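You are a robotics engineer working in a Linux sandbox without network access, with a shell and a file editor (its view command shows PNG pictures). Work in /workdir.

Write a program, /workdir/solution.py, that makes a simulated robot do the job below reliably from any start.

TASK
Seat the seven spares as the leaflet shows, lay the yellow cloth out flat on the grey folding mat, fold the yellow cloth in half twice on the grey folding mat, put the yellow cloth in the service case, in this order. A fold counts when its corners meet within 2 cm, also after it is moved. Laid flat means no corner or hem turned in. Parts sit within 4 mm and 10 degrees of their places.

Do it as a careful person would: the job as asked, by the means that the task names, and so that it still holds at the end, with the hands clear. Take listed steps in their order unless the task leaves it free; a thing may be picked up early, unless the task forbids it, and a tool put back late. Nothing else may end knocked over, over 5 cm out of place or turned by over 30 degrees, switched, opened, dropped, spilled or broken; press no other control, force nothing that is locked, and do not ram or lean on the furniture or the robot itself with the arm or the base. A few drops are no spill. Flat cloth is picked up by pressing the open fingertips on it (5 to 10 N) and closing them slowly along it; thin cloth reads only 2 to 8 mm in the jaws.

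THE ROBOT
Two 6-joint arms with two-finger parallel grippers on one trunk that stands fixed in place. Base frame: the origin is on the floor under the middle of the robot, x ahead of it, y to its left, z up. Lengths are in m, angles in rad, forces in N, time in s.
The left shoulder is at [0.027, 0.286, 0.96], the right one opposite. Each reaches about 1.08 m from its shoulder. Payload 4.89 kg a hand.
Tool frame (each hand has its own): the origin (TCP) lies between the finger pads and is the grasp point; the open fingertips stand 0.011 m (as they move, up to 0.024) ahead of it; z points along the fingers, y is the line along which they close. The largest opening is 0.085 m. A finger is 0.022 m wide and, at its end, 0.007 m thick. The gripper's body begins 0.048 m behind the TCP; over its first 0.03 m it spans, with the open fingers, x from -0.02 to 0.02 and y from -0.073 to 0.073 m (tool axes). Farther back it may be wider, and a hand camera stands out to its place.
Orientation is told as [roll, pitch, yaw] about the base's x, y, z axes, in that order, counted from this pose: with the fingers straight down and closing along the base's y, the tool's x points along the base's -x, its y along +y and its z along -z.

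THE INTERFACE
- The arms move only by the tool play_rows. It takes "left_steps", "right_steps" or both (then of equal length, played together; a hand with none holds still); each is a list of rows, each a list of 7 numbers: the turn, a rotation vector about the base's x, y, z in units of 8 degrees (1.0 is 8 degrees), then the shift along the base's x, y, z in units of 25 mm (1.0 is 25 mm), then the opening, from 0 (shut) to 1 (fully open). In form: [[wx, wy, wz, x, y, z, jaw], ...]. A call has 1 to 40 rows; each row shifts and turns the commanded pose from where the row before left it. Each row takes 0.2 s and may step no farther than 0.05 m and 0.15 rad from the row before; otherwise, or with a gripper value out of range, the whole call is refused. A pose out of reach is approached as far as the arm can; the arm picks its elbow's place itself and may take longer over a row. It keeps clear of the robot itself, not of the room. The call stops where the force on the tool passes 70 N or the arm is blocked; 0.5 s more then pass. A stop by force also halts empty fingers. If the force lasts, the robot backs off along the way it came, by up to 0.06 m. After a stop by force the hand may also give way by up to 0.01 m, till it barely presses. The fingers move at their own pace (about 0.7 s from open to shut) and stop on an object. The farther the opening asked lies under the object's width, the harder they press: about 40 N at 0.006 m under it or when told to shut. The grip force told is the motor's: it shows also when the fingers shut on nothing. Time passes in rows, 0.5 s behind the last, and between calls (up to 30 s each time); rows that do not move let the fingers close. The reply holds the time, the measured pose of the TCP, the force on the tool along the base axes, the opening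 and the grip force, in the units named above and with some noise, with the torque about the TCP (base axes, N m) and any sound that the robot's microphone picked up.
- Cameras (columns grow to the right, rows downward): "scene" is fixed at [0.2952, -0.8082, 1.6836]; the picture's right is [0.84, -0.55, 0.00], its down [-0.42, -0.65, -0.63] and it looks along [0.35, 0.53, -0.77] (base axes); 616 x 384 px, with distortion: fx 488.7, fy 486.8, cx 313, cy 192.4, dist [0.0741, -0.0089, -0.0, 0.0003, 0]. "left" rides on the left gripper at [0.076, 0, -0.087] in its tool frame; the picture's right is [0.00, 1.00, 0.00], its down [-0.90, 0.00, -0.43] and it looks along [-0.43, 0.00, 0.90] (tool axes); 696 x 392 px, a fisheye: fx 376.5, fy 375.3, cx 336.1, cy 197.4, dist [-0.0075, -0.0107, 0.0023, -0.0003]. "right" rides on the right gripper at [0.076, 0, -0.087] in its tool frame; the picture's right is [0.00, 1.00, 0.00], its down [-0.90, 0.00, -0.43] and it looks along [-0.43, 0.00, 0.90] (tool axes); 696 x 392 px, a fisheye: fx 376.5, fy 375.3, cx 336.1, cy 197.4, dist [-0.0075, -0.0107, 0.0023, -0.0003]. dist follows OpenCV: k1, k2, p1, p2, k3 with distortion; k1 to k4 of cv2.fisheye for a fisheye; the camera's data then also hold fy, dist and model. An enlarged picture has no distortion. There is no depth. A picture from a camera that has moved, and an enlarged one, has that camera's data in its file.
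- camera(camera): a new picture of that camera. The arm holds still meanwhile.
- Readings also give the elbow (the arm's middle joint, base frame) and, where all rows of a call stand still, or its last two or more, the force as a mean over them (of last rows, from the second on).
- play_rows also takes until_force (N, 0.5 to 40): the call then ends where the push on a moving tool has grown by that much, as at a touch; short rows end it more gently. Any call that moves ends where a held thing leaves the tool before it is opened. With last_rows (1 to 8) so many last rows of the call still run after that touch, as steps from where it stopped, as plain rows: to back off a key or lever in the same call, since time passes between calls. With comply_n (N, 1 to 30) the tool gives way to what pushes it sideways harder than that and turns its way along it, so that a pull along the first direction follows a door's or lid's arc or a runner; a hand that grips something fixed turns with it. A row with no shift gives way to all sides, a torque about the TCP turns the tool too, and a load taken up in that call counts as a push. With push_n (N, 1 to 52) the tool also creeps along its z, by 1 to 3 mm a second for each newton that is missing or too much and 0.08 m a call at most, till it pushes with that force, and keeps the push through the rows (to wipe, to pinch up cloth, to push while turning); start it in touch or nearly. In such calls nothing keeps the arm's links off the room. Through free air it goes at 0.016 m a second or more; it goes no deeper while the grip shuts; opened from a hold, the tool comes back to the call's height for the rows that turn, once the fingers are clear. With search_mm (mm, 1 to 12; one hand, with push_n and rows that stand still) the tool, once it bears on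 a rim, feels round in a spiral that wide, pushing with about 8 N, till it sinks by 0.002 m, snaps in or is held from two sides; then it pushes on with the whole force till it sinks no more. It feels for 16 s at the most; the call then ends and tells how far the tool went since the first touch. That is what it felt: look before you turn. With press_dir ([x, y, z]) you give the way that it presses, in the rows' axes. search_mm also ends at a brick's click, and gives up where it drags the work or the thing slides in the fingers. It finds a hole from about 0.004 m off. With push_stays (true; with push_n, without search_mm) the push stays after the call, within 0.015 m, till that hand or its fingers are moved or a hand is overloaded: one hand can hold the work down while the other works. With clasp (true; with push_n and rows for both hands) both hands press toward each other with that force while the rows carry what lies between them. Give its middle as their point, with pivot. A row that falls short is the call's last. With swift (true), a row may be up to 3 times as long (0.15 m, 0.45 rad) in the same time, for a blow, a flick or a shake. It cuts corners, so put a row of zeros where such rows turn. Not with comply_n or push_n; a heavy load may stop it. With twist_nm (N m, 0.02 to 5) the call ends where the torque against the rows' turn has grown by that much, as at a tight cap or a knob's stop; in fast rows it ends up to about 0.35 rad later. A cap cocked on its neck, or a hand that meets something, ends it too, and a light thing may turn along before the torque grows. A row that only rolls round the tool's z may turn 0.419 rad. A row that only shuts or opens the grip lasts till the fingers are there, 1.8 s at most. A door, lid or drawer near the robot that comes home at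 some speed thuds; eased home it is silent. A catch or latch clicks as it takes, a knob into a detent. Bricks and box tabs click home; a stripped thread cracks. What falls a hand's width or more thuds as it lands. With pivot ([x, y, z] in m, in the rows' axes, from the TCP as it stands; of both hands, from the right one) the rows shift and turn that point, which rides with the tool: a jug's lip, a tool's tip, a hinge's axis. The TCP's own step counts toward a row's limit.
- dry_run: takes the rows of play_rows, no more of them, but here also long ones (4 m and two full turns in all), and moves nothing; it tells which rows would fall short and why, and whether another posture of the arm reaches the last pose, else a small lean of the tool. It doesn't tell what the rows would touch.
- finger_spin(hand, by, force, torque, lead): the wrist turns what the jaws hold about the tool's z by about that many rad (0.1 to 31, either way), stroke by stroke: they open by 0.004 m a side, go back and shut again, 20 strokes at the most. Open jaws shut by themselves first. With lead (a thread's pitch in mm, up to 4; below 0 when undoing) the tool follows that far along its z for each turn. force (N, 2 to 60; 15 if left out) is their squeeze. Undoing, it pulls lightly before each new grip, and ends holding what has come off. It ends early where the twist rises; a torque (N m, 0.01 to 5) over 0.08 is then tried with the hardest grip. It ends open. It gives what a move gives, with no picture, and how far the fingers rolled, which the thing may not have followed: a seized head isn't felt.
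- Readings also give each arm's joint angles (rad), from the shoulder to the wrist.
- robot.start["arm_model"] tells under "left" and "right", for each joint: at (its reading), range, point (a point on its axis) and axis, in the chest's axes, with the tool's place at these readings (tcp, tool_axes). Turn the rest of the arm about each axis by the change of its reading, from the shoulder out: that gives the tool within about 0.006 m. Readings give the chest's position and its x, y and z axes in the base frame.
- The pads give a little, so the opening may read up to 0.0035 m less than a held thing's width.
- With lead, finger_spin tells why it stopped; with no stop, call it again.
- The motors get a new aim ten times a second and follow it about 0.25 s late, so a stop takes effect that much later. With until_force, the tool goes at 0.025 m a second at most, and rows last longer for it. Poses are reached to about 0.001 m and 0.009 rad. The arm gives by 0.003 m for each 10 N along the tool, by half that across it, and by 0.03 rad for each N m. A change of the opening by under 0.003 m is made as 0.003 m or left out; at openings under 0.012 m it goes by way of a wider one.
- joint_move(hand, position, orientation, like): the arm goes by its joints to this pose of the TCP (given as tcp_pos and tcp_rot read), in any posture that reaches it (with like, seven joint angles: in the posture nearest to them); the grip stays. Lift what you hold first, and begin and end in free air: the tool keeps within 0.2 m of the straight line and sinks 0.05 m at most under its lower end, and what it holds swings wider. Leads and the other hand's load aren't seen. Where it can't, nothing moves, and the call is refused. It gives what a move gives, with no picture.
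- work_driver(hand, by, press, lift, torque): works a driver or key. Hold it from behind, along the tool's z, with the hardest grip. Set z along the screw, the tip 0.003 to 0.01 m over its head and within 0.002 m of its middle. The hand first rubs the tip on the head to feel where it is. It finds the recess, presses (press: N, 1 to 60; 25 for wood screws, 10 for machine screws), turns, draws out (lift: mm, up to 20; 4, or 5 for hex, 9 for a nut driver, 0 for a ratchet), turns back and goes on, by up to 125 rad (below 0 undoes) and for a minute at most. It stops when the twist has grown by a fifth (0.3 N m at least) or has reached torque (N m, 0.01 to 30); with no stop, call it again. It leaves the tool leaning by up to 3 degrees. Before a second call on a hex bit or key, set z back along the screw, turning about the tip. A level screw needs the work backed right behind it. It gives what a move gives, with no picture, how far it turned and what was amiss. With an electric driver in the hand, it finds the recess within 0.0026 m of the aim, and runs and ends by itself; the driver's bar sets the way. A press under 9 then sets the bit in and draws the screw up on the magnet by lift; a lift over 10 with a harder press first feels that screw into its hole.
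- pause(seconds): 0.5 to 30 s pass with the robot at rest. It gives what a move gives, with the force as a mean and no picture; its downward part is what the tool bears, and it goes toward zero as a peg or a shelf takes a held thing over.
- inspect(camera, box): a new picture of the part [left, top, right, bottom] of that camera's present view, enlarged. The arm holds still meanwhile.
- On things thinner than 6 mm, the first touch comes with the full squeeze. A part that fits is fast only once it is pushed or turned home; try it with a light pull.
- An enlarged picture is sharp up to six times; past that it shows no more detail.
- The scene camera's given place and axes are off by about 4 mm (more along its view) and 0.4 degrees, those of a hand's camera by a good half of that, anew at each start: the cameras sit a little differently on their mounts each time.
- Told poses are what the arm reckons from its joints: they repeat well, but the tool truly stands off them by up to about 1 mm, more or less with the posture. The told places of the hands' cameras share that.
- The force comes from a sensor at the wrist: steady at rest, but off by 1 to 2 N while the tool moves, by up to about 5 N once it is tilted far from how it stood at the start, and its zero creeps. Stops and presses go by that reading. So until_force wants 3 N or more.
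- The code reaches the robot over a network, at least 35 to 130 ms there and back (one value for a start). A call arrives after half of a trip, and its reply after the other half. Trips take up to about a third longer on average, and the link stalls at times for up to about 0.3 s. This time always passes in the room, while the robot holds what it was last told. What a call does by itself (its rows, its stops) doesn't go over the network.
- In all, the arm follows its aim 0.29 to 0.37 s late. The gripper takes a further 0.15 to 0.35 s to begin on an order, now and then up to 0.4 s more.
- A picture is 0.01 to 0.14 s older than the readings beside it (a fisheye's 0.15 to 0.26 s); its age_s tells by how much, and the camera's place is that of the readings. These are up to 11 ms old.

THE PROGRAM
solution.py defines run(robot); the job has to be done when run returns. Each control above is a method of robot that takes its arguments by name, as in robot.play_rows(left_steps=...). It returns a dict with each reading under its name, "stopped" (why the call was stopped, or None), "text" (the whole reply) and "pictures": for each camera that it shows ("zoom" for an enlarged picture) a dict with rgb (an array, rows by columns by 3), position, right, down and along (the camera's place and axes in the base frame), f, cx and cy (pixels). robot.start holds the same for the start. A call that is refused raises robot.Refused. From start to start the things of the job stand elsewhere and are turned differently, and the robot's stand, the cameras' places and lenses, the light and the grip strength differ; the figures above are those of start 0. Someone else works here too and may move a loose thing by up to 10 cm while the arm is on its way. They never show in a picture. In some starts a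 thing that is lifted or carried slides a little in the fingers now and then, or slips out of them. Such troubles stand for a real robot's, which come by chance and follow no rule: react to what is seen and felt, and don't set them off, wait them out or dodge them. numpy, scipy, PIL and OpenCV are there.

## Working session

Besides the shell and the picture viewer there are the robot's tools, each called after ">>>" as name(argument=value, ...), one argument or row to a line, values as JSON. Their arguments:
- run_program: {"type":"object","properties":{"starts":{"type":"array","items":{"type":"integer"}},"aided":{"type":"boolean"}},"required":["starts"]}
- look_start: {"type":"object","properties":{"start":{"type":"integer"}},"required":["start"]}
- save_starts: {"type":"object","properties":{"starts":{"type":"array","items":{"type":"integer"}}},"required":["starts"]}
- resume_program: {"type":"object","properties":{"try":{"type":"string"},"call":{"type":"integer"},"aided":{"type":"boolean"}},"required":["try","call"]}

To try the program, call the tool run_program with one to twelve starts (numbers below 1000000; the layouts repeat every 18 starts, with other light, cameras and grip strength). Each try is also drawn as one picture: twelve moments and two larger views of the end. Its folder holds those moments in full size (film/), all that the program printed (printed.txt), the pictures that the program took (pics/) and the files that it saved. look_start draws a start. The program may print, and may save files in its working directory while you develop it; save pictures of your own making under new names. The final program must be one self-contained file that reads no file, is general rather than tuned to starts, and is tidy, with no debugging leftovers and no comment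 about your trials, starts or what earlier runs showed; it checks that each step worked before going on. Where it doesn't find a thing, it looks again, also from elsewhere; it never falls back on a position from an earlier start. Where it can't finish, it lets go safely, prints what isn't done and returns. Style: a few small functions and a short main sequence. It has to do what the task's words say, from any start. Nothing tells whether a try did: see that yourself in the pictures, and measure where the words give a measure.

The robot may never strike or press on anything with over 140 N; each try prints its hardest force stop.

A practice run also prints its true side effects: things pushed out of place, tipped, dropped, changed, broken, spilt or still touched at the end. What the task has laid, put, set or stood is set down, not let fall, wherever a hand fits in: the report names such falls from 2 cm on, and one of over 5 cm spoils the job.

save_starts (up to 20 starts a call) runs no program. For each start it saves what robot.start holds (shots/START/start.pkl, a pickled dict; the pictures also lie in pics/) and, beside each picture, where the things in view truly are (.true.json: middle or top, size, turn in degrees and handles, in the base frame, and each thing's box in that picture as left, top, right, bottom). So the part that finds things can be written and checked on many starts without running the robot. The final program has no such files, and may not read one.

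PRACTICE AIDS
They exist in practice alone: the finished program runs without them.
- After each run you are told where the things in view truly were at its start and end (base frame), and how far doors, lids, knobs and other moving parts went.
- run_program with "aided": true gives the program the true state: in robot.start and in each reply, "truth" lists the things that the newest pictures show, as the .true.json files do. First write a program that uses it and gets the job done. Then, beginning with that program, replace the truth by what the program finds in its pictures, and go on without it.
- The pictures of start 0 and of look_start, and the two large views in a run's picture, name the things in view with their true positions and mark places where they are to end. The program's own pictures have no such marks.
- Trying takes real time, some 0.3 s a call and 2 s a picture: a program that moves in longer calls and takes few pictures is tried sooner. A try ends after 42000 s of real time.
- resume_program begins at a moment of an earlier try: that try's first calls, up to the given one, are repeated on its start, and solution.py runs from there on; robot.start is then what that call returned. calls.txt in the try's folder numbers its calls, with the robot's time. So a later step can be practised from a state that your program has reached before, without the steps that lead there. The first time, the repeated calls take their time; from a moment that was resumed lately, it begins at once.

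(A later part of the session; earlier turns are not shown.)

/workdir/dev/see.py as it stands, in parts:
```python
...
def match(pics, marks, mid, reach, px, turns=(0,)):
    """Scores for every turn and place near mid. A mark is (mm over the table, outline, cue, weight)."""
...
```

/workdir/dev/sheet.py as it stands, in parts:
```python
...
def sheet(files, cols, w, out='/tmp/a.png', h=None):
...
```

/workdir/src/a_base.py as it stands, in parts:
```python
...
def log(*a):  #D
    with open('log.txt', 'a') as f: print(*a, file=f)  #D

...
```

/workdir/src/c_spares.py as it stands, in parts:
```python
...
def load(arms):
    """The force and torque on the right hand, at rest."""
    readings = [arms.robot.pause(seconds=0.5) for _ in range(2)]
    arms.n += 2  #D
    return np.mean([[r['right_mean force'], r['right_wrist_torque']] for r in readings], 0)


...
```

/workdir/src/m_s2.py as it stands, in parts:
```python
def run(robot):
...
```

>>> run_program(
  starts=[0,1,2,4,5,7,8,9,13,14,16,17],
  aided=true,
)

```text
start 0: the program ran to its end; ended at 220 s after 112 calls; force stops 0; side effects: none; picture: runs/155_start0/film.png
truly, at the start (base frame, m): oil bottle middle [0.934, -0.503, 0.782], turned -118.0 degrees; grease pot middle [0.675, -0.454, 0.762], turned -106.0 degrees; filter cartridge middle [0.686, -0.575, 0.764], turned 101.0 degrees; spare relay middle [0.744, -0.593, 0.762], turned -172.0 degrees; shock absorber middle [0.751, -0.52, 0.77], turned -180.0 degrees; suction cup middle [0.637, -0.559, 0.761], turned 163.0 degrees; suction cup middle [0.776, -0.453, 0.761], turned 144.0 degrees; yellow cloth middle [0.683, 0.315, 0.757], its own corners [[0.713, 0.378, 0.741], [0.668, 0.319, 0.741], [0.639, 0.185, 0.741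], [0.685, 0.328, 0.776]], 21% lying open; grey folding mat top [0.688, -0.007, 0.742], turned -90.0 degrees; case top [0.611, -0.3, 0.744], turned -90.0 degrees
truly, at the end (base frame, m): oil bottle middle [0.934, -0.503, 0.782], turned -118.0 degrees; grease pot middle [0.675, -0.454, 0.762], turned -106.0 degrees; filter cartridge middle [0.686, -0.575, 0.764], turned 101.0 degrees; spare relay middle [0.744, -0.593, 0.762], turned -172.0 degrees; shock absorber middle [0.751, -0.52, 0.77], turned -180.0 degrees; suction cup middle [0.637, -0.559, 0.761], turned 163.0 degrees; suction cup middle [0.776, -0.453, 0.761], turned 144.0 degrees; yellow cloth middle [0.739, -0.027, 0.745], its own corners [[0.581, 0.062, 0.743], [0.811, 0.114, 0.751], [0.748, -0.113, 0.747], [0.662, -0.193, 0.741]], 78% lying open; grey folding mat top [0.688, -0.007, 0.742], turned -90.0 degrees; case top [0.611, -0.3, 0.744], turned -90.0 degrees; service case middle [0.67, -0.3, 0.752], turned -90.0 degrees

start 1: the program ran to its end; ended at 223 s after 117 calls; force stops 0; side effects: none; picture: runs/155_start1/film.png
truly, at the start (base frame, m): oil bottle middle [0.94, -0.318, 0.782], turned -106.0 degrees; grease pot middle [0.653, -0.298, 0.762], turned 153.0 degrees; filter cartridge middle [0.619, -0.382, 0.764], turned -80.0 degrees; spare relay middle [0.674, -0.489, 0.762], turned -115.0 degrees; shock absorber middle [0.721, -0.434, 0.77], turned 25.0 degrees; suction cup middle [0.855, -0.425, 0.761], turned -136.0 degrees; suction cup middle [0.769, -0.311, 0.761], turned -42.0 degrees; yellow cloth middle [0.759, 0.424, 0.756], its own corners [[0.757, 0.506, 0.741], [0.727, 0.438, 0.742], [0.779, 0.29, 0.743], [0.815, 0.422, 0.741]],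 22% lying open; grey folding mat top [0.788, 0.143, 0.742], turned -90.0 degrees; case top [0.711, -0.15, 0.744], turned -90.0 degrees; service case middle [0.77, -0.15, 0.752], turned -90.0 degrees
truly, at the end (base frame, m): oil bottle middle [0.94, -0.318, 0.782], turned -106.0 degrees; grease pot middle [0.653, -0.298, 0.762], turned 153.0 degrees; filter cartridge middle [0.619, -0.382, 0.764], turned -80.0 degrees; spare relay middle [0.674, -0.489, 0.762], turned -115.0 degrees; shock absorber middle [0.721, -0.434, 0.77], turned 25.0 degrees; suction cup middle [0.855, -0.425, 0.761], turned -136.0 degrees; suction cup middle [0.769, -0.311, 0.761], turned -42.0 degrees; yellow cloth middle [0.858, 0.106, 0.746], its own corners [[0.826, -0.054, 0.765], [0.702, 0.138, 0.751], [0.931, 0.259, 0.747], [0.827, 0.064, 0.745]], 67% lying open; grey folding mat top [0.788, 0.143, 0.742], turned -90.0 degrees; case top [0.711, -0.15, 0.744], turned -90.0 degrees; service case middle [0.77, -0.15, 0.752], turned -90.0 degrees

start 2: the program ran to its end; ended at 222 s after 112 calls; force stops 0; side effects: none; picture: runs/155_start2/film.png
truly, at the start (base frame, m): oil bottle middle [0.721, -0.407, 0.782], turned 119.0 degrees; grease pot middle [0.813, -0.306, 0.762], turned 61.0 degrees; filter cartridge middle [0.666, -0.454, 0.764], turned -89.0 degrees; spare relay middle [0.462, -0.425, 0.762], turned 104.0 degrees; shock absorber middle [0.487, -0.337, 0.77], turned 34.0 degrees; suction cup middle [0.615, -0.368, 0.761], turned 58.0 degrees; suction cup middle [0.552, -0.362, 0.761], turned -19.0 degrees; yellow cloth middle [0.602, 0.429, 0.756], its own corners [[0.614, 0.514, 0.741], [0.58, 0.437, 0.741], [0.576, 0.295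, 0.743], [0.517, 0.454, 0.744]], 29% lying open; grey folding mat top [0.638, 0.143, 0.742], turned -90.0 degrees; case top [0.561, -0.15, 0.744], turned -90.0 degrees; service case middle [0.62, -0.15, 0.752], turned -90.0 degrees
truly, at the end (base frame, m): oil bottle middle [0.721, -0.407, 0.782], turned 119.0 degrees; grease pot middle [0.813, -0.306, 0.762], turned 61.0 degrees; filter cartridge middle [0.666, -0.454, 0.764], turned -89.0 degrees; spare relay middle [0.462, -0.425, 0.762], turned 104.0 degrees; shock absorber middle [0.487, -0.337, 0.77], turned 34.0 degrees; suction cup middle [0.615, -0.368, 0.761], turned 58.0 degrees; suction cup middle [0.552, -0.362, 0.761], turned -19.0 degrees; yellow cloth middle [0.71, 0.109, 0.752], its own corners [[0.709, 0.019, 0.76], [0.718, 0.242, 0.743], [0.623, 0.126, 0.743], [0.707, -0.023, 0.743]], 32% lying open; grey folding mat top [0.638, 0.143, 0.742], turned -90.0 degrees; case top [0.561, -0.15, 0.744], turned -90.0 degrees; service case middle [0.62, -0.15, 0.752], turned -90.0 degrees

start 4: the program ran to its end; ended at 254 s after 127 calls; force stops 0; side effects: none; picture: runs/155_start4/film.png
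truly, at the start (base frame, m): oil bottle middle [0.587, -0.482, 0.782], turned -54.0 degrees; grease pot middle [0.892, -0.469, 0.762], turned 78.0 degrees; filter cartridge middle [0.785, -0.481, 0.764], turned -173.0 degrees; spare relay middle [0.793, -0.647, 0.762], turned -53.0 degrees; shock absorber middle [0.735, -0.557, 0.77], turned -1.0 degrees; suction cup middle [0.668, -0.472, 0.761], turned 156.0 degrees; suction cup middle [0.657, -0.666, 0.761], turned 96.0 degrees; yellow cloth middle [0.782, 0.294, 0.756], its own corners [[0.777, 0.376, 0.741], [0.751, 0.291, 0.742], [0.762, 0.162, 0.743], [0.717, 0.314, 0.746]], 24% lying open; grey folding mat top [0.738, -0.007, 0.742], turned -90.0 degrees; case top [0.661, -0.3, 0.744], turned -90.0 degrees; service case middle [0.72, -0.3, 0.752], turned -90.0 degrees
truly, at the end (base frame, m): oil bottle middle [0.587, -0.482, 0.782], turned -54.0 degrees; grease pot middle [0.892, -0.469, 0.762], turned 78.0 degrees; filter cartridge middle [0.785, -0.481, 0.764], turned -173.0 degrees; spare relay middle [0.793, -0.647, 0.762], turned -53.0 degrees; shock absorber middle [0.735, -0.557, 0.77], turned -1.0 degrees; suction cup middle [0.668, -0.472, 0.761], turned 156.0 degrees; suction cup middle [0.657, -0.666, 0.761], turned 96.0 degrees; yellow cloth middle [0.726, 0.3, 0.748], its own corners [[0.602, 0.23, 0.741], [0.639, 0.376, 0.743], [0.739, 0.239, 0.743], [0.771, 0.155, 0.747]], 48% lying open; grey folding mat top [0.738, -0.007, 0.742], turned -90.0 degrees; case top [0.661, -0.3, 0.744], turned -90.0 degrees; service case middle [0.72, -0.3, 0.752], turned -90.0 degrees

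start 5: the program ran to its end; ended at 247 s after 125 calls; force stops 0; side effects: none; picture: runs/155_start5/film.png
truly, at the start (base frame, m): oil bottle middle [0.745, -0.353, 0.782], turned -79.0 degrees; grease pot middle [0.556, -0.467, 0.762], turned -44.0 degrees; filter cartridge middle [0.623, -0.359, 0.764], turned -164.0 degrees; spare relay middle [0.72, -0.419, 0.762], turned -159.0 degrees; shock absorber middle [0.656, -0.448, 0.77], turned -2.0 degrees; suction cup middle [0.812, -0.382, 0.761], turned -62.0 degrees; suction cup middle [0.687, -0.347, 0.761], turned 118.0 degrees; yellow cloth middle [0.692, 0.316, 0.759], its own corners [[0.726, 0.387, 0.741], [0.675, 0.313, 0.742], [0.617, 0.207, 0.743], [0.639, 0.377, 0.745]], 27% lying open; grey folding mat top [0.688, 0.093, 0.742], turned -90.0 degrees; case top [0.611, -0.2, 0.744], turned -90.0 degrees; service case middle [0.67, -0.2, 0.752], turned -90.0 degrees; leaflet middle [0.985, -0.148, 0.873], turned -90.0 degrees
truly, at the end (base frame, m): oil bottle middle [0.745, -0.353, 0.782], turned -79.0 degrees; grease pot middle [0.556, -0.467, 0.762], turned -44.0 degrees; filter cartridge middle [0.623, -0.359, 0.764], turned -164.0 degrees; spare relay middle [0.72, -0.419, 0.762], turned -159.0 degrees; shock absorber middle [0.656, -0.448, 0.77], turned -2.0 degrees; suction cup middle [0.812, -0.382, 0.761], turned -62.0 degrees; suction cup middle [0.687, -0.347, 0.761], turned 118.0 degrees; yellow cloth middle [0.68, 0.346, 0.75], its own corners [[0.604, 0.276, 0.741], [0.708, 0.209, 0.743], [0.647, 0.269, 0.743], [0.627, 0.395, 0.741]], 37% lying open; grey folding mat top [0.688, 0.093, 0.742], turned -90.0 degrees; case top [0.611, -0.2, 0.744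], turned -90.0 degrees; service case middle [0.67, -0.2, 0.752], turned -90.0 degrees

start 7: the program ran to its end; ended at 234 s after 115 calls; force stops 0; side effects: none; picture: runs/155_start7/film.png
truly, at the start (base frame, m): oil bottle middle [0.706, -0.586, 0.782], turned 12.0 degrees; grease pot middle [0.834, -0.428, 0.762], turned 146.0 degrees; filter cartridge middle [0.678, -0.408, 0.764], turned -180.0 degrees; spare relay middle [0.714, -0.457, 0.762], turned 127.0 degrees; shock absorber middle [0.579, -0.393, 0.77], turned -14.0 degrees; suction cup middle [0.631, -0.455, 0.761], turned 70.0 degrees; suction cup middle [0.784, -0.562, 0.761], turned -161.0 degrees; yellow cloth middle [0.682, 0.306, 0.756], its own corners [[0.668, 0.399, 0.741], [0.664, 0.311, 0.741], [0.666, 0.166, 0.743], [0.779, 0.339, 0.741]], 31% lying open; grey folding mat top [0.738, 0.043, 0.742], turned -90.0 degrees; case top [0.661, -0.25, 0.744], turned -90.0 degrees
truly, at the end (base frame, m): oil bottle middle [0.706, -0.586, 0.782], turned 12.0 degrees; grease pot middle [0.834, -0.428, 0.762], turned 146.0 degrees; filter cartridge middle [0.678, -0.408, 0.764], turned -180.0 degrees; spare relay middle [0.714, -0.457, 0.762], turned 127.0 degrees; shock absorber middle [0.579, -0.393, 0.77], turned -14.0 degrees; suction cup middle [0.631, -0.455, 0.761], turned 70.0 degrees; suction cup middle [0.784, -0.562, 0.761], turned -161.0 degrees; yellow cloth middle [0.712, 0.297, 0.749], its own corners [[0.633, 0.354, 0.742], [0.672, 0.204, 0.743], [0.756, 0.139, 0.743], [0.753, 0.268, 0.745]], 46% lying open; grey folding mat top [0.738, 0.043, 0.742], turned -90.0 degrees; case top [0.661, -0.25, 0.744], turned -90.0 degrees; service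 case middle [0.72, -0.25, 0.752], turned -90.0 degrees

start 8: the program ran to its end; ended at 235 s after 123 calls; force stops 0; side effects: none; picture: runs/155_start8/film.png
truly, at the start (base frame, m): oil bottle middle [0.915, -0.437, 0.782], turned -35.0 degrees; grease pot middle [0.866, -0.615, 0.762], turned 156.0 degrees; filter cartridge middle [0.664, -0.47, 0.764], turned -76.0 degrees; spare relay middle [0.787, -0.508, 0.762], turned 1.0 degrees; shock absorber middle [0.716, -0.5, 0.77], turned 161.0 degrees; suction cup middle [0.672, -0.546, 0.761], turned 86.0 degrees; suction cup middle [0.764, -0.58, 0.761], turned 141.0 degrees; yellow cloth middle [0.816, 0.244, 0.756], its own corners [[0.833, 0.31, 0.741], [0.793, 0.242, 0.742], [0.776, 0.12, 0.749], [0.844, 0.247, 0.774]], 20% lying open; grey folding mat top [0.788, -0.007, 0.742], turned -90.0 degrees; case top [0.711, -0.3, 0.744], turned -90.0 degrees
truly, at the end (base frame, m): oil bottle middle [0.915, -0.437, 0.782], turned -35.0 degrees; grease pot middle [0.866, -0.615, 0.762], turned 156.0 degrees; filter cartridge middle [0.664, -0.47, 0.764], turned -76.0 degrees; spare relay middle [0.787, -0.508, 0.762], turned 1.0 degrees; shock absorber middle [0.716, -0.5, 0.77], turned 161.0 degrees; suction cup middle [0.672, -0.546, 0.761], turned 86.0 degrees; suction cup middle [0.764, -0.58, 0.761], turned 141.0 degrees; yellow cloth middle [0.834, 0.0, 0.749], its own corners [[0.758, -0.162, 0.75], [0.899, -0.107, 0.76], [0.889, 0.097, 0.746], [0.704, 0.101, 0.757]], 65% lying open; grey folding mat top [0.788, -0.007, 0.742], turned -90.0 degrees; case top [0.711, -0.3, 0.744], turned -90.0 degrees; service case middle [0.77, -0.3, 0.752], turned -90.0 degrees

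start 9: the program ran to its end; ended at 224 s after 115 calls; force stops 0; side effects: none; picture: runs/155_start9/film.png
truly, at the start (base frame, m): oil bottle middle [0.596, -0.418, 0.782], turned -74.0 degrees; grease pot middle [0.727, -0.577, 0.762], turned 83.0 degrees; filter cartridge middle [0.535, -0.46, 0.764], turned -36.0 degrees; spare relay middle [0.771, -0.384, 0.762], turned -3.0 degrees; shock absorber middle [0.689, -0.383, 0.77], turned -36.0 degrees; suction cup middle [0.827, -0.437, 0.761], turned 128.0 degrees; suction cup middle [0.541, -0.405, 0.761], turned -92.0 degrees; yellow cloth middle [0.605, 0.3, 0.759], its own corners [[0.656, 0.361, 0.741], [0.65, 0.301, 0.741], [0.52, 0.244, 0.741], [0.649, 0.259, 0.741]], 24% lying open; grey folding mat top [0.688, 0.043, 0.742], turned -90.0 degrees; case top [0.611, -0.25, 0.744], turned -90.0 degrees; service case middle [0.67, -0.25, 0.752], turned -90.0 degrees; leaflet middle [0.996, -0.174, 0.873], turned -104.0 degrees
truly, at the end (base frame, m): oil bottle middle [0.596, -0.418, 0.782], turned -74.0 degrees; grease pot middle [0.727, -0.577, 0.762], turned 83.0 degrees; filter cartridge middle [0.535, -0.46, 0.764], turned -36.0 degrees; spare relay middle [0.771, -0.384, 0.762], turned -3.0 degrees; shock absorber middle [0.689, -0.383, 0.77], turned -36.0 degrees; suction cup middle [0.827, -0.437, 0.761], turned 128.0 degrees; suction cup middle [0.541, -0.405, 0.761], turned -92.0 degrees; yellow cloth middle [0.732, 0.025, 0.746], its own corners [[0.776, -0.06, 0.743], [0.825, 0.153, 0.743], [0.595, 0.049, 0.748], [0.644, -0.135, 0.743]], 71% lying open; grey folding mat top [0.688, 0.043, 0.742], turned -90.0 degrees; case top [0.611, -0.25, 0.744],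 turned -90.0 degrees; service case middle [0.67, -0.25, 0.752], turned -90.0 degrees

start 13: the program ran to its end; ended at 266 s after 142 calls; force stops 0; side effects: none; picture: runs/155_start13/film.png
truly, at the start (base frame, m): oil bottle middle [0.629, -0.302, 0.782], turned 110.0 degrees; grease pot middle [0.757, -0.445, 0.762], turned -88.0 degrees; filter cartridge middle [0.938, -0.156, 0.764], turned -130.0 degrees; spare relay middle [0.847, -0.306, 0.762], turned -53.0 degrees; shock absorber middle [0.693, -0.402, 0.77], turned -120.0 degrees; suction cup middle [0.921, -0.241, 0.761], turned -131.0 degrees; suction cup middle [0.77, -0.298, 0.761], turned 11.0 degrees; yellow cloth middle [0.667, 0.476, 0.757], its own corners [[0.698, 0.539, 0.741], [0.663, 0.471, 0.741], [0.618, 0.352, 0.748], [0.591, 0.523, 0.741]], 27% lying open; grey folding mat top [0.738, 0.193, 0.742], turned -90.0 degrees; case top [0.661, -0.1, 0.744], turned -90.0 degrees; service case middle [0.72, -0.1, 0.752], turned -90.0 degrees
truly, at the end (base frame, m): oil bottle middle [0.629, -0.302, 0.782], turned 110.0 degrees; grease pot middle [0.757, -0.445, 0.762], turned -88.0 degrees; filter cartridge middle [0.938, -0.156, 0.764], turned -130.0 degrees; spare relay middle [0.847, -0.306, 0.762], turned -53.0 degrees; shock absorber middle [0.693, -0.402, 0.77], turned -120.0 degrees; suction cup middle [0.921, -0.241, 0.761], turned -131.0 degrees; suction cup middle [0.77, -0.298, 0.761], turned 11.0 degrees; yellow cloth middle [0.792, 0.159, 0.747], its own corners [[0.722, -0.003, 0.757], [0.827, 0.079, 0.746], [0.864, 0.321, 0.751], [0.631, 0.231, 0.743]], 76% lying open; grey folding mat top [0.738, 0.193, 0.742], turned -90.0 degrees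; case top [0.661, -0.1, 0.744], turned -90.0 degrees; service case middle [0.72, -0.1, 0.752], turned -90.0 degrees

start 14: the program ran to its end; ended at 250 s after 132 calls; force stops 0; side effects: none; picture: runs/155_start14/film.png
truly, at the start (base frame, m): oil bottle middle [0.74, -0.381, 0.782], turned -55.0 degrees; grease pot middle [0.772, -0.297, 0.762], turned 154.0 degrees; filter cartridge middle [0.901, -0.245, 0.764], turned 14.0 degrees; spare relay middle [0.696, -0.284, 0.762], turned 16.0 degrees; shock absorber middle [0.582, -0.279, 0.77], turned -59.0 degrees; suction cup middle [0.528, -0.294, 0.761], turned 20.0 degrees; suction cup middle [0.531, -0.45, 0.761], turned 20.0 degrees; yellow cloth middle [0.675, 0.438, 0.757], its own corners [[0.701, 0.497, 0.741], [0.661, 0.436, 0.742], [0.589, 0.335, 0.743], [0.711, 0.442, 0.769]], 20% lying open; grey folding mat top [0.688, 0.193, 0.742], turned -90.0 degrees; case top [0.611, -0.1, 0.744], turned -90.0 degrees; service case middle [0.67, -0.1, 0.752], turned -90.0 degrees
truly, at the end (base frame, m): oil bottle middle [0.74, -0.381, 0.782], turned -55.0 degrees; grease pot middle [0.772, -0.297, 0.762], turned 154.0 degrees; filter cartridge middle [0.901, -0.245, 0.764], turned 14.0 degrees; spare relay middle [0.696, -0.284, 0.762], turned 16.0 degrees; shock absorber middle [0.582, -0.279, 0.77], turned -59.0 degrees; suction cup middle [0.528, -0.294, 0.761], turned 20.0 degrees; suction cup middle [0.531, -0.45, 0.761], turned 20.0 degrees; yellow cloth middle [0.659, 0.428, 0.748], its own corners [[0.657, 0.395, 0.741], [0.657, 0.242, 0.755], [0.678, 0.39, 0.741], [0.654, 0.59, 0.75]], 66% lying open; grey folding mat top [0.688, 0.193, 0.742], turned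 -90.0 degrees; case top [0.611, -0.1, 0.744], turned -90.0 degrees; service case middle [0.67, -0.1, 0.752], turned -90.0 degrees

start 16: the program ran to its end; ended at 238 s after 121 calls; force stops 0; side effects: none; picture: runs/155_start16/film.png
truly, at the start (base frame, m): oil bottle middle [0.754, -0.432, 0.782], turned -143.0 degrees; grease pot middle [0.824, -0.38, 0.762], turned 177.0 degrees; filter cartridge middle [0.637, -0.333, 0.764], turned -78.0 degrees; spare relay middle [0.693, -0.33, 0.762], turned -74.0 degrees; shock absorber middle [0.846, -0.465, 0.77], turned -45.0 degrees; suction cup middle [0.656, -0.427, 0.761], turned 129.0 degrees; suction cup middle [0.949, -0.363, 0.761], turned 12.0 degrees; yellow cloth middle [0.826, 0.31, 0.759], its own corners [[0.852, 0.401, 0.741], [0.829, 0.318, 0.741], [0.781, 0.179, 0.743], [0.742, 0.338, 0.741]], 28% lying open; grey folding mat top [0.788, 0.093, 0.742], turned -90.0 degrees; case top [0.711, -0.2, 0.744], turned -90.0 degrees; service case middle [0.77, -0.2, 0.752], turned -90.0 degrees
truly, at the end (base frame, m): oil bottle middle [0.754, -0.432, 0.782], turned -143.0 degrees; grease pot middle [0.824, -0.38, 0.762], turned 177.0 degrees; filter cartridge middle [0.637, -0.333, 0.764], turned -78.0 degrees; spare relay middle [0.693, -0.33, 0.762], turned -74.0 degrees; shock absorber middle [0.846, -0.465, 0.77], turned -45.0 degrees; suction cup middle [0.656, -0.427, 0.761], turned 129.0 degrees; suction cup middle [0.949, -0.363, 0.761], turned 12.0 degrees; yellow cloth middle [0.772, 0.357, 0.753], its own corners [[0.685, 0.439, 0.741], [0.703, 0.319, 0.741], [0.805, 0.203, 0.743], [0.729, 0.304, 0.745]], 31% lying open; grey folding mat top [0.788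, 0.093, 0.742], turned -90.0 degrees; case top [0.711, -0.2, 0.744], turned -90.0 degrees; service case middle [0.77, -0.2, 0.752], turned -90.0 degrees

start 17: the program ran to its end; ended at 219 s after 111 calls; force stops 0; side effects: none; picture: runs/155_start17/film.png
truly, at the start (base frame, m): oil bottle middle [0.477, -0.294, 0.782], turned -4.0 degrees; grease pot middle [0.381, -0.353, 0.762], turned -58.0 degrees; filter cartridge middle [0.485, -0.496, 0.764], turned 82.0 degrees; spare relay middle [0.562, -0.474, 0.762], turned 3.0 degrees; shock absorber middle [0.65, -0.379, 0.77], turned -166.0 degrees; suction cup middle [0.568, -0.39, 0.761], turned 111.0 degrees; suction cup middle [0.623, -0.282, 0.761], turned -71.0 degrees; yellow cloth middle [0.442, 0.478, 0.756], its own corners [[0.406, 0.552, 0.741], [0.406, 0.464, 0.743], [0.455, 0.348, 0.741], [0.505, 0.466, 0.747]], 23% lying open; grey folding mat top [0.488, 0.143, 0.742], turned -90.0 degrees; case top [0.411, -0.15, 0.744], turned -90.0 degrees; service case middle [0.47, -0.15, 0.752], turned -90.0 degrees; leaflet middle [0.81, -0.159, 0.873], turned -91.0 degrees
truly, at the end (base frame, m): oil bottle middle [0.477, -0.294, 0.782], turned -4.0 degrees; grease pot middle [0.381, -0.353, 0.762], turned -58.0 degrees; filter cartridge middle [0.485, -0.496, 0.764], turned 82.0 degrees; spare relay middle [0.562, -0.474, 0.762], turned 3.0 degrees; shock absorber middle [0.65, -0.379, 0.77], turned -166.0 degrees; suction cup middle [0.568, -0.39, 0.761], turned 111.0 degrees; suction cup middle [0.623, -0.282, 0.761], turned -71.0 degrees; yellow cloth middle [0.475, 0.437, 0.751], its own corners [[0.5, 0.338, 0.741], [0.414, 0.353, 0.747], [0.391,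 0.542, 0.754], [0.49, 0.473, 0.749]], 35% lying open; grey folding mat top [0.488, 0.143, 0.742], turned -90.0 degrees; case top [0.411, -0.15, 0.744], turned -90.0 degrees; service case middle [0.47, -0.15, 0.752], turned -90.0 degrees; leaflet middle [0.81, -0.159, 0.873], turned -91.0 degrees
```

```bash
cd /workdir; python3 dev/trails.py 155 155 v > /tmp/t.txt; head -14 /tmp/t.txt | grep -v start; for v in B34 B40 L36; do echo == $v; for f in $(grep -l "v=\"$v\"" runs/155_*/log.txt); do d=$(basename $(dirname $f)); grep "^$d " /tmp/t.txt; done; done; grep -h "SHORT\|STOPPED\|Error" runs/155_*/log.txt | cut -c1-200 | head -30
```

```text
('corner, opposite far', 'awkward') 3
('corner, opposite far', 'open') 2
('corner, opposite far', 'poor') 13
('corner, opposite short', 'poor') 7
('not corner', 'none') 14
('not corner', 'poor') 2
== B34
155_start0 42 l 0.0025 [2, 83, 288, 242] 0.0 (3, 20) [0.57]
155_start0 78 l 0.002 [56, 99, 263, 108] None None None
155_start0 90 l 0.0025 [1, 221, 351, 226] 0.0 (1, 93) [0.81]
155_start13 41 l 0.004 [35, 89, 298, 193] 1.5 (3, 63) [0.45]
155_start13 74 l 0.0075 [30, 230, 323, 128] 3.3 (1, 67) [0.76]
155_start13 109 l 0.002 [74, 113, 280, 161] None None None
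155_start13 121 l 0.002 [7, 186, 364, 262] 0.0 (3, 79) [0.79]
155_start2 41 l 0.0024 [1, 168, 348, 193] 0.0 (3, 79) [0.67]
155_start2 78 l 0.002 [60, 181, 138, 103] None None None
155_start2 90 l 0.0027 [20, 168, 288, 236] 0.0 (3, 12) [0.33]
155_start5 41 l 0.0024 [1, 209, 346, 194] 0.0 (3, 96) [0.66]
155_start5 77 l 0.002 [71, 173, 294, 114] None None None
155_start5 89 l 0.0015 [5, 246, 363, 231] 0.0 (3, 37) [0.93]
155_start5 125 l 0.002 [49, 166, 230, 165] None None None
== B40
155_start14 56 l 0.0016 [39, 138, 302, 279] 0.0 (3, 96) [0.57]
155_start14 92 l 0.002 [39, 108, 256, 124] None None None
155_start14 104 l 0.002 [12, 215, 341, 222] 6.5 (1, 100) None
155_start14 124 l 0.0023 [1, 198, 351, 204] 6.5 (3, 94) None
155_start17 41 l 0.0024 [3, 57, 294, 252] 0.0 (3, 52) [0.48]
155_start17 76 l 0.0028 [1, 201, 349, 196] 0.0 (1, 105) [0.62]
155_start17 111 l 0.002 [69, 76, 208, 195] None None None
155_start4 41 l 0.0025 [6, 163, 349, 192] 0.0 (3, 76) [0.72]
155_start4 77 l 0.0022 [81, 199, 271, 97] None None None
155_start4 89 l 0.0022 [7, 233, 366, 217] 0.5 (1, 38) [0.93]
155_start4 127 l 0.0022 [71, 157, 246, 194] None None None
155_start9 45 l 0.0019 [5, 217, 353, 247] 0.0 (3, 5) [0.58]
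155_start9 82 l 0.0019 [62, 136, 278, 105] None None None
155_start9 94 l 0.0027 [2, 204, 344, 210] 0.0 (3, 76) [0.73]
== L36
155_start1 42 l 0.0028 [2, 113, 268, 237] 1.6 (3, 12) [0.49]
155_start1 75 l 0.0016 [2, 254, 361, 225] 6.0 (1, 4) None
155_start1 96 l 0.0016 [8, 237, 357, 248] 0.0 (1, 117) [0.68]
155_start16 41 l 0.0025 [1, 116, 304, 239] 0.0 (3, 39) [0.61]
155_start16 76 l 0.002 [73, 212, 282, 205] None None None
155_start16 89 l 0.0017 [7, 243, 345, 169] 0.0 (1, 1) [0.75]
155_start16 121 l 0.002 [74, 146, 256, 153] None None None
155_start7 42 l 0.0022 [1, 246, 357, 243] 0.0 (3, 22) [0.42]
155_start7 77 l 0.0025 [7, 251, 346, 217] 0.0 (1, 2) [0.85]
155_start7 115 l 0.0025 [89, 201, 267, 141] None None None
155_start8 41 l 0.0032 [43, 189, 306, 197] 0.0 (3, 36) [0.37]
155_start8 79 r 0.002 [42, 206, 302, 196] None None None
155_start8 102 l 0.0024 [3, 192, 313, 220] 0.0 (3, 95) [0.66]
  STOPPED 37 stopped in row 2 (left hand): the held thing left the tool; the commanded pose is now the measured one
  STOPPED 44 stopped in row 2 (left hand): the held thing left the tool; the commanded pose is now the measured one
  STOPPED 114 stopped in row 11 (left hand): the held thing left the tool; the commanded pose is now the measured one
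  STOPPED 102 stopped in row 9 (left hand): the held thing left the tool; the commanded pose is now the measured one
  SHORT 75 right [ 0.6372 -0.3874  1.      0.      0.      0.      0.04  ] [0.7571 0.3527 0.8829] [ 0.2907 29.8431 33.2914] ['right hand out of reach, approached as far as the arm can: row 2 (row 2: t
  SHORT 76 right [ 0.6372 -0.3874  1.      0.      0.      0.      0.04  ] [0.7574 0.3528 0.8841] [ 0.2907 29.8431 33.2914] ['right hand out of reach, approached as far as the arm can: row 1 (row 1: t
  SHORT 77 left [0.6779 0.0926 1.14   0.     0.     0.     0.085 ] [0.6378 0.3716 0.9991] [0.5157 0.1146 0.    ] ['left hand out of reach, approached as far as the arm can: row 1 (row 1: the arm would
  SHORT 80 right [ 0.6372 -0.3874  1.      0.      0.      0.      0.04  ] [0.7575 0.3528 0.8842] [ 0.2907 29.8431 33.2914] ['right hand out of reach, approached as far as the arm can: row 1 (row 1: t
  SHORT 81 right [ 0.6372 -0.3874  1.      0.      0.      0.      0.04  ] [0.7574 0.3528 0.8841] [ 0.2907 29.8431 33.2914] ['right hand out of reach, approached as far as the arm can: row 1 (row 1: t
  SHORT 82 left [ 0.7565  0.0427  0.8176 51.0639  0.      1.4567  0.0402] [0.6378 0.3715 0.9991] [0.5157 0.1146 0.    ] ['left hand out of reach, approached as far as the arm can: row 2 (row 2: the ar
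```

```bash
cd /workdir; f=$(grep -l "SHORT 75" runs/155_*/log.txt); echo $f; sed -n '/^ 6[0-9] /,/^ 9[0-9] /p' $f | cut -c1-520 | head -50
```

```text
runs/155_start8/log.txt
 69  131s( 281) tighten  right p=[ 0.8083 -0.1454  0.7669] a=[-27.   0.   3.] w=0.0048 F=[0.5 1.6 6.2] g=3 T=[ 0.15 -0.01  0.01]
 70  133s( 286) shut     right p=[ 0.8084 -0.1452  0.7669] a=[-27.   0.   3.] w=0.0024 F=[-0.2  1.6  8.2] g=20 T=[ 0.15 -0.01  0.  ]
 71  134s( 290) pinch    right p=[ 0.8079 -0.146   0.7835] a=[-27.   0.   3.] w=0.0020 F=[-0.2  0.1 -0.1] g=20 T=[ 0.   -0.05 -0.02]
 73  142s( 312) trailed  right p=[0.757  0.3531 0.7749] a=[ 0. 30. 33.] w=0.0020 F=[-1.7 -0.7 -1. ] g=20 T=[ 0.1  -0.27 -0.17]
  SHORT 75 right [ 0.6372 -0.3874  1.      0.      0.      0.      0.04  ] [0.7571 0.3527 0.8829] [ 0.2907 29.8431 33.2914] ['right hand out of reach, approached as far as the arm can: row 2 (row 2: the arm would meet the other arm; short by 0.022 m and 0.0 rad)', "right joints allow a turn about the tool's z of: [2.094, -3.84]"]
  SHORT 76 right [ 0.6372 -0.3874  1.      0.      0.      0.      0.04  ] [0.7574 0.3528 0.8841] [ 0.2907 29.8431 33.2914] ['right hand out of reach, approached as far as the arm can: row 1 (row 1: the arm would meet the other arm; short by 0.027 m and 0.0 rad)', "right joints allow a turn about the tool's z of: [2.094, -3.84]"]
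  SHORT 77 left [0.6779 0.0926 1.14   0.     0.     0.     0.085 ] [0.6378 0.3716 0.9991] [0.5157 0.1146 0.    ] ['left hand out of reach, approached as far as the arm can: row 1 (row 1: the arm would meet the other arm; short by 0.039 m and 0.0 rad)', "left joints allow a turn about the tool's z of: [2.618, -0.175]"]
   cloth 79 left area 0.25 0.46 [[0.781, 0.388, 0.757], [0.776, 0.148, 0.748], [0.733, 0.052, 0.743], [0.783, 0.159, 0.743]]
   corner (np.float64(-14.235019046528919), 1, {'left': (Tip(at=array([0.7692, 0.0324]), out=array([ 0.7778, -0.6285]), flaw=np.float64(1.81187283535736), index=np.int64(139)), np.float64(51.06388896894725))})
  SHORT 80 right [ 0.6372 -0.3874  1.      0.      0.      0.      0.04  ] [0.7575 0.3528 0.8842] [ 0.2907 29.8431 33.2914] ['right hand out of reach, approached as far as the arm can: row 1 (row 1: the arm would meet the other arm; short by 0.028 m and 0.0 rad)', "right joints allow a turn about the tool's z of: [2.094, -3.84]"]
  SHORT 81 right [ 0.6372 -0.3874  1.      0.      0.      0.      0.04  ] [0.7574 0.3528 0.8841] [ 0.2907 29.8431 33.2914] ['right hand out of reach, approached as far as the arm can: row 1 (row 1: the arm would meet the other arm; short by 0.028 m and 0.0 rad)', "right joints allow a turn about the tool's z of: [2.094, -3.84]"]
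  SHORT 82 left [ 0.7565  0.0427  0.8176 51.0639  0.      1.4567  0.0402] [0.6378 0.3715 0.9991] [0.5157 0.1146 0.    ] ['left hand out of reach, approached as far as the arm can: row 2 (row 2: the arm would meet the other arm; short by 0.04 m and 0.105 rad)', "left joints allow a turn about the tool's z of: [2.793, -3.142]"]
   cloth 89 left area 0.45 0.46 [[0.781, 0.388, 0.757], [0.776, 0.148, 0.748], [0.733, 0.052, 0.743], [0.783, 0.159, 0.743]]
   corner (np.float64(-13.210816080018986), 0, {'left': (Tip(at=array([0.7391, 0.0467]), out=array([-0.4348, -0.9005]), flaw=np.float64(2.1335057567054747), index=np.int64(106)), np.float64(-25.773303138314247))})
   edge left [-0.4]
 95  180s( 375) tighten  left  p=[0.7519 0.0738 0.7671] a=[-25.   0.   3.] w=0.0060 F=[-1.4  2.   8.2] g=4 T=[ 0.08 -0.01  0.01]
```

```bash
cd /workdir; cat dev/sheet.py; python3 - <<'EOF'
import pickle,subprocess
R=pickle.load(open('/tmp/R.pkl','rb'))
fs=['runs/%s/sv_%03d_right.jpg'%(r[0],int(r[1])) for r in R if r[5] is not None]
print(len(fs)); subprocess.run(['python3','dev/sheet.py','7','280']+fs)
EOF
```

```text
import sys, cv2, numpy as np, glob, os
def sheet(files, cols, w, out='/tmp/a.png', h=None):
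    ims = []
    for f in files:
        im = cv2.imread(f) if isinstance(f, str) else f
        s = w / im.shape[1]
        if h: s = min(s, h / im.shape[0])
        im = cv2.resize(im, None, fx=s, fy=s, interpolation=cv2.INTER_AREA if s < 1 else cv2.INTER_CUBIC)
        if isinstance(f, str):
            t = '/'.join(f.split('/')[-3::2])[:-4] if f.count('/') > 1 else f
            cv2.putText(im, t, (3, 14), 0, 0.45, (0, 0, 0), 3); cv2.putText(im, t, (3, 14), 0, 0.45, (255, 255, 255), 1)
        ims.append(im)
    rows = []
    for i in range(0, len(ims), cols):
        r = ims[i:i + cols]; H = max(x.shape[0] for x in r)
        row = np.zeros((H, w * cols, 3), np.uint8)
        for j, x in enumerate(r): row[:x.shape[0], j * w:j * w + min(w, x.shape[1])] = x[:, :w]
        rows.append(row)
    cv2.imwrite(out, np.vstack(rows))
if __name__ == '__main__':
    sheet([f for f in sys.argv[3:] if __import__("os").path.exists(f)], int(sys.argv[1]), int(sys.argv[2]))
27
```

View /tmp/a.png

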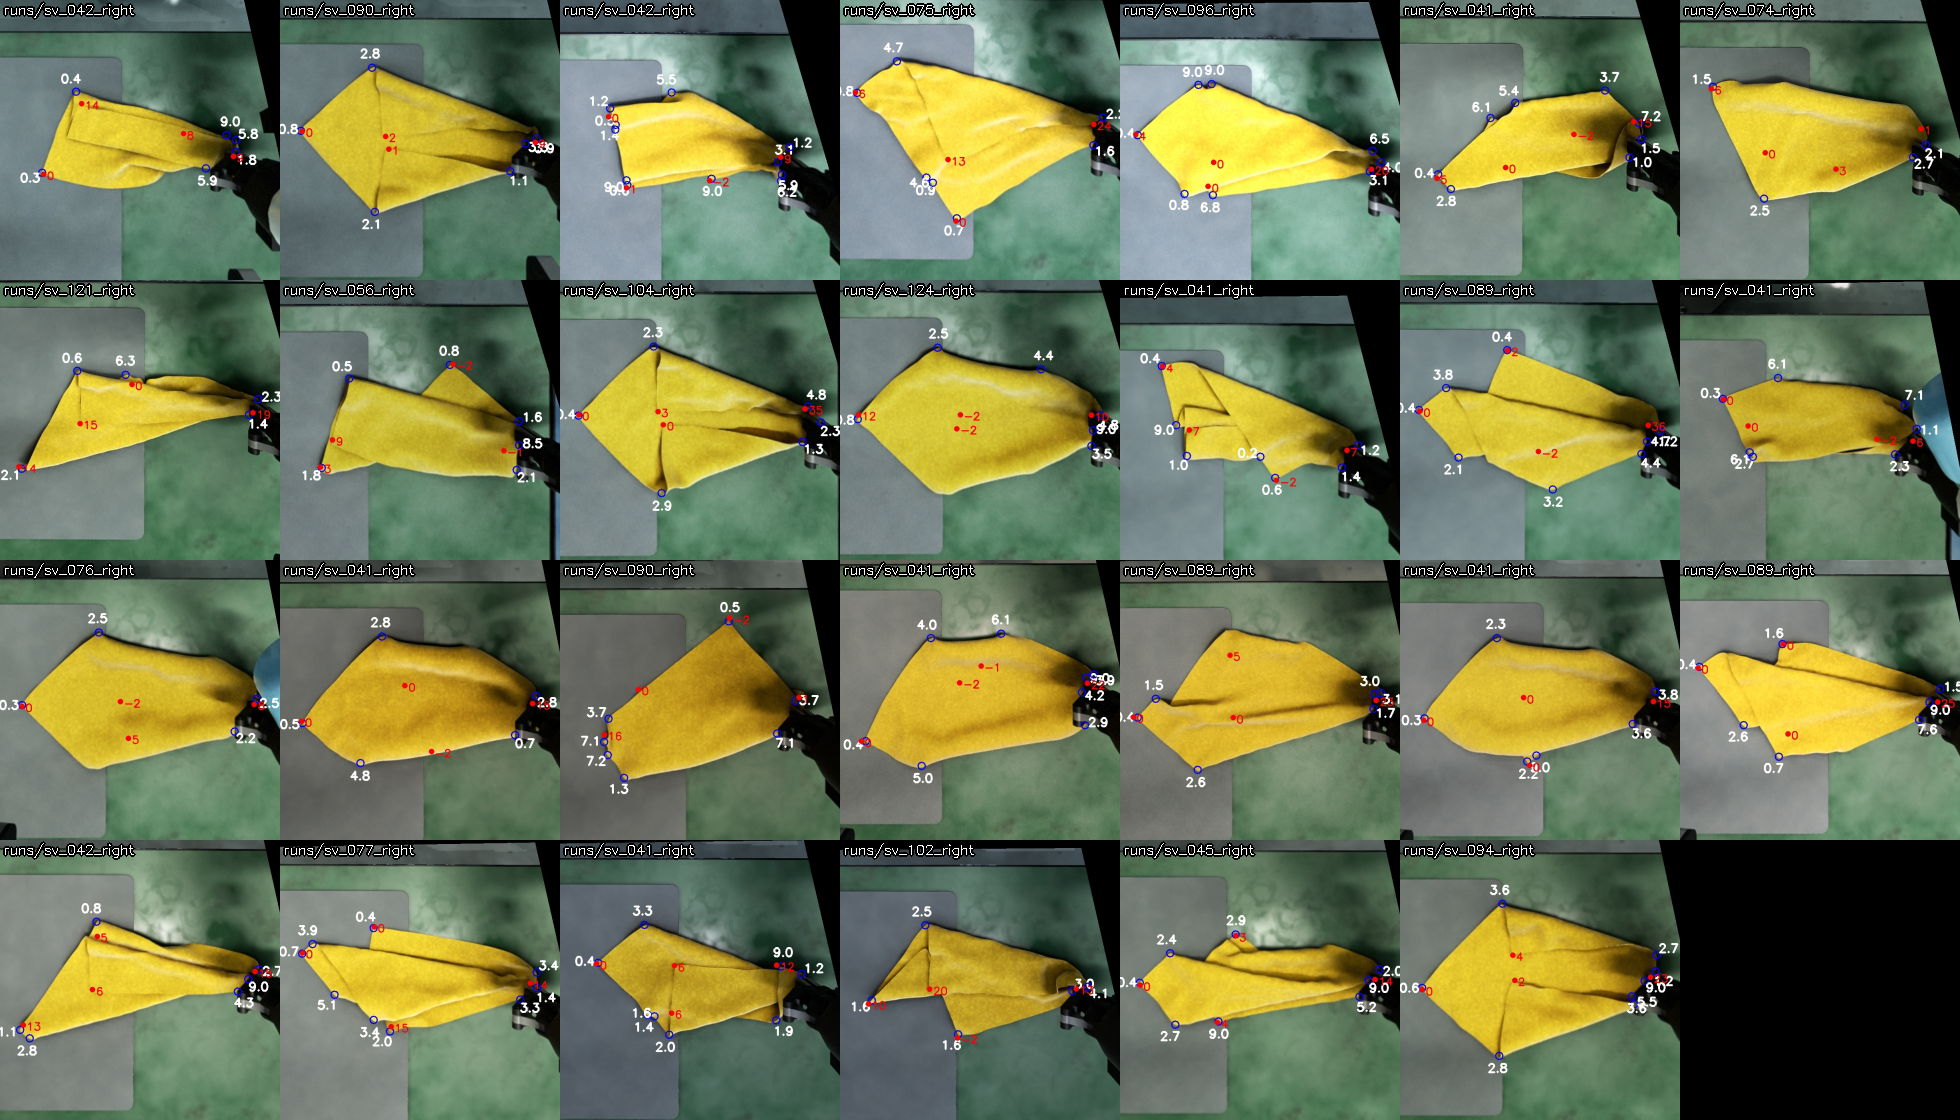

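```bash
cd /workdir; python3 - <<'EOF'
import glob,re,subprocess
fs=[]
for f in sorted(glob.glob('runs/155_*/log.txt')):
    L=open(f).read().split('\n'); want=False
    for l in L:
        if ' laid ' in l: want=True
        m=re.match(r'   cloth (\d+) (\w+)',l)
        if m and want: fs.append(f[:-7]+'sv_%03d_%s.jpg'%(int(m[1]),m[2])); want=False
print(len(fs)); subprocess.run(['python3','dev/sheet.py','6','300']+fs)
EOF
```

```text
24
```

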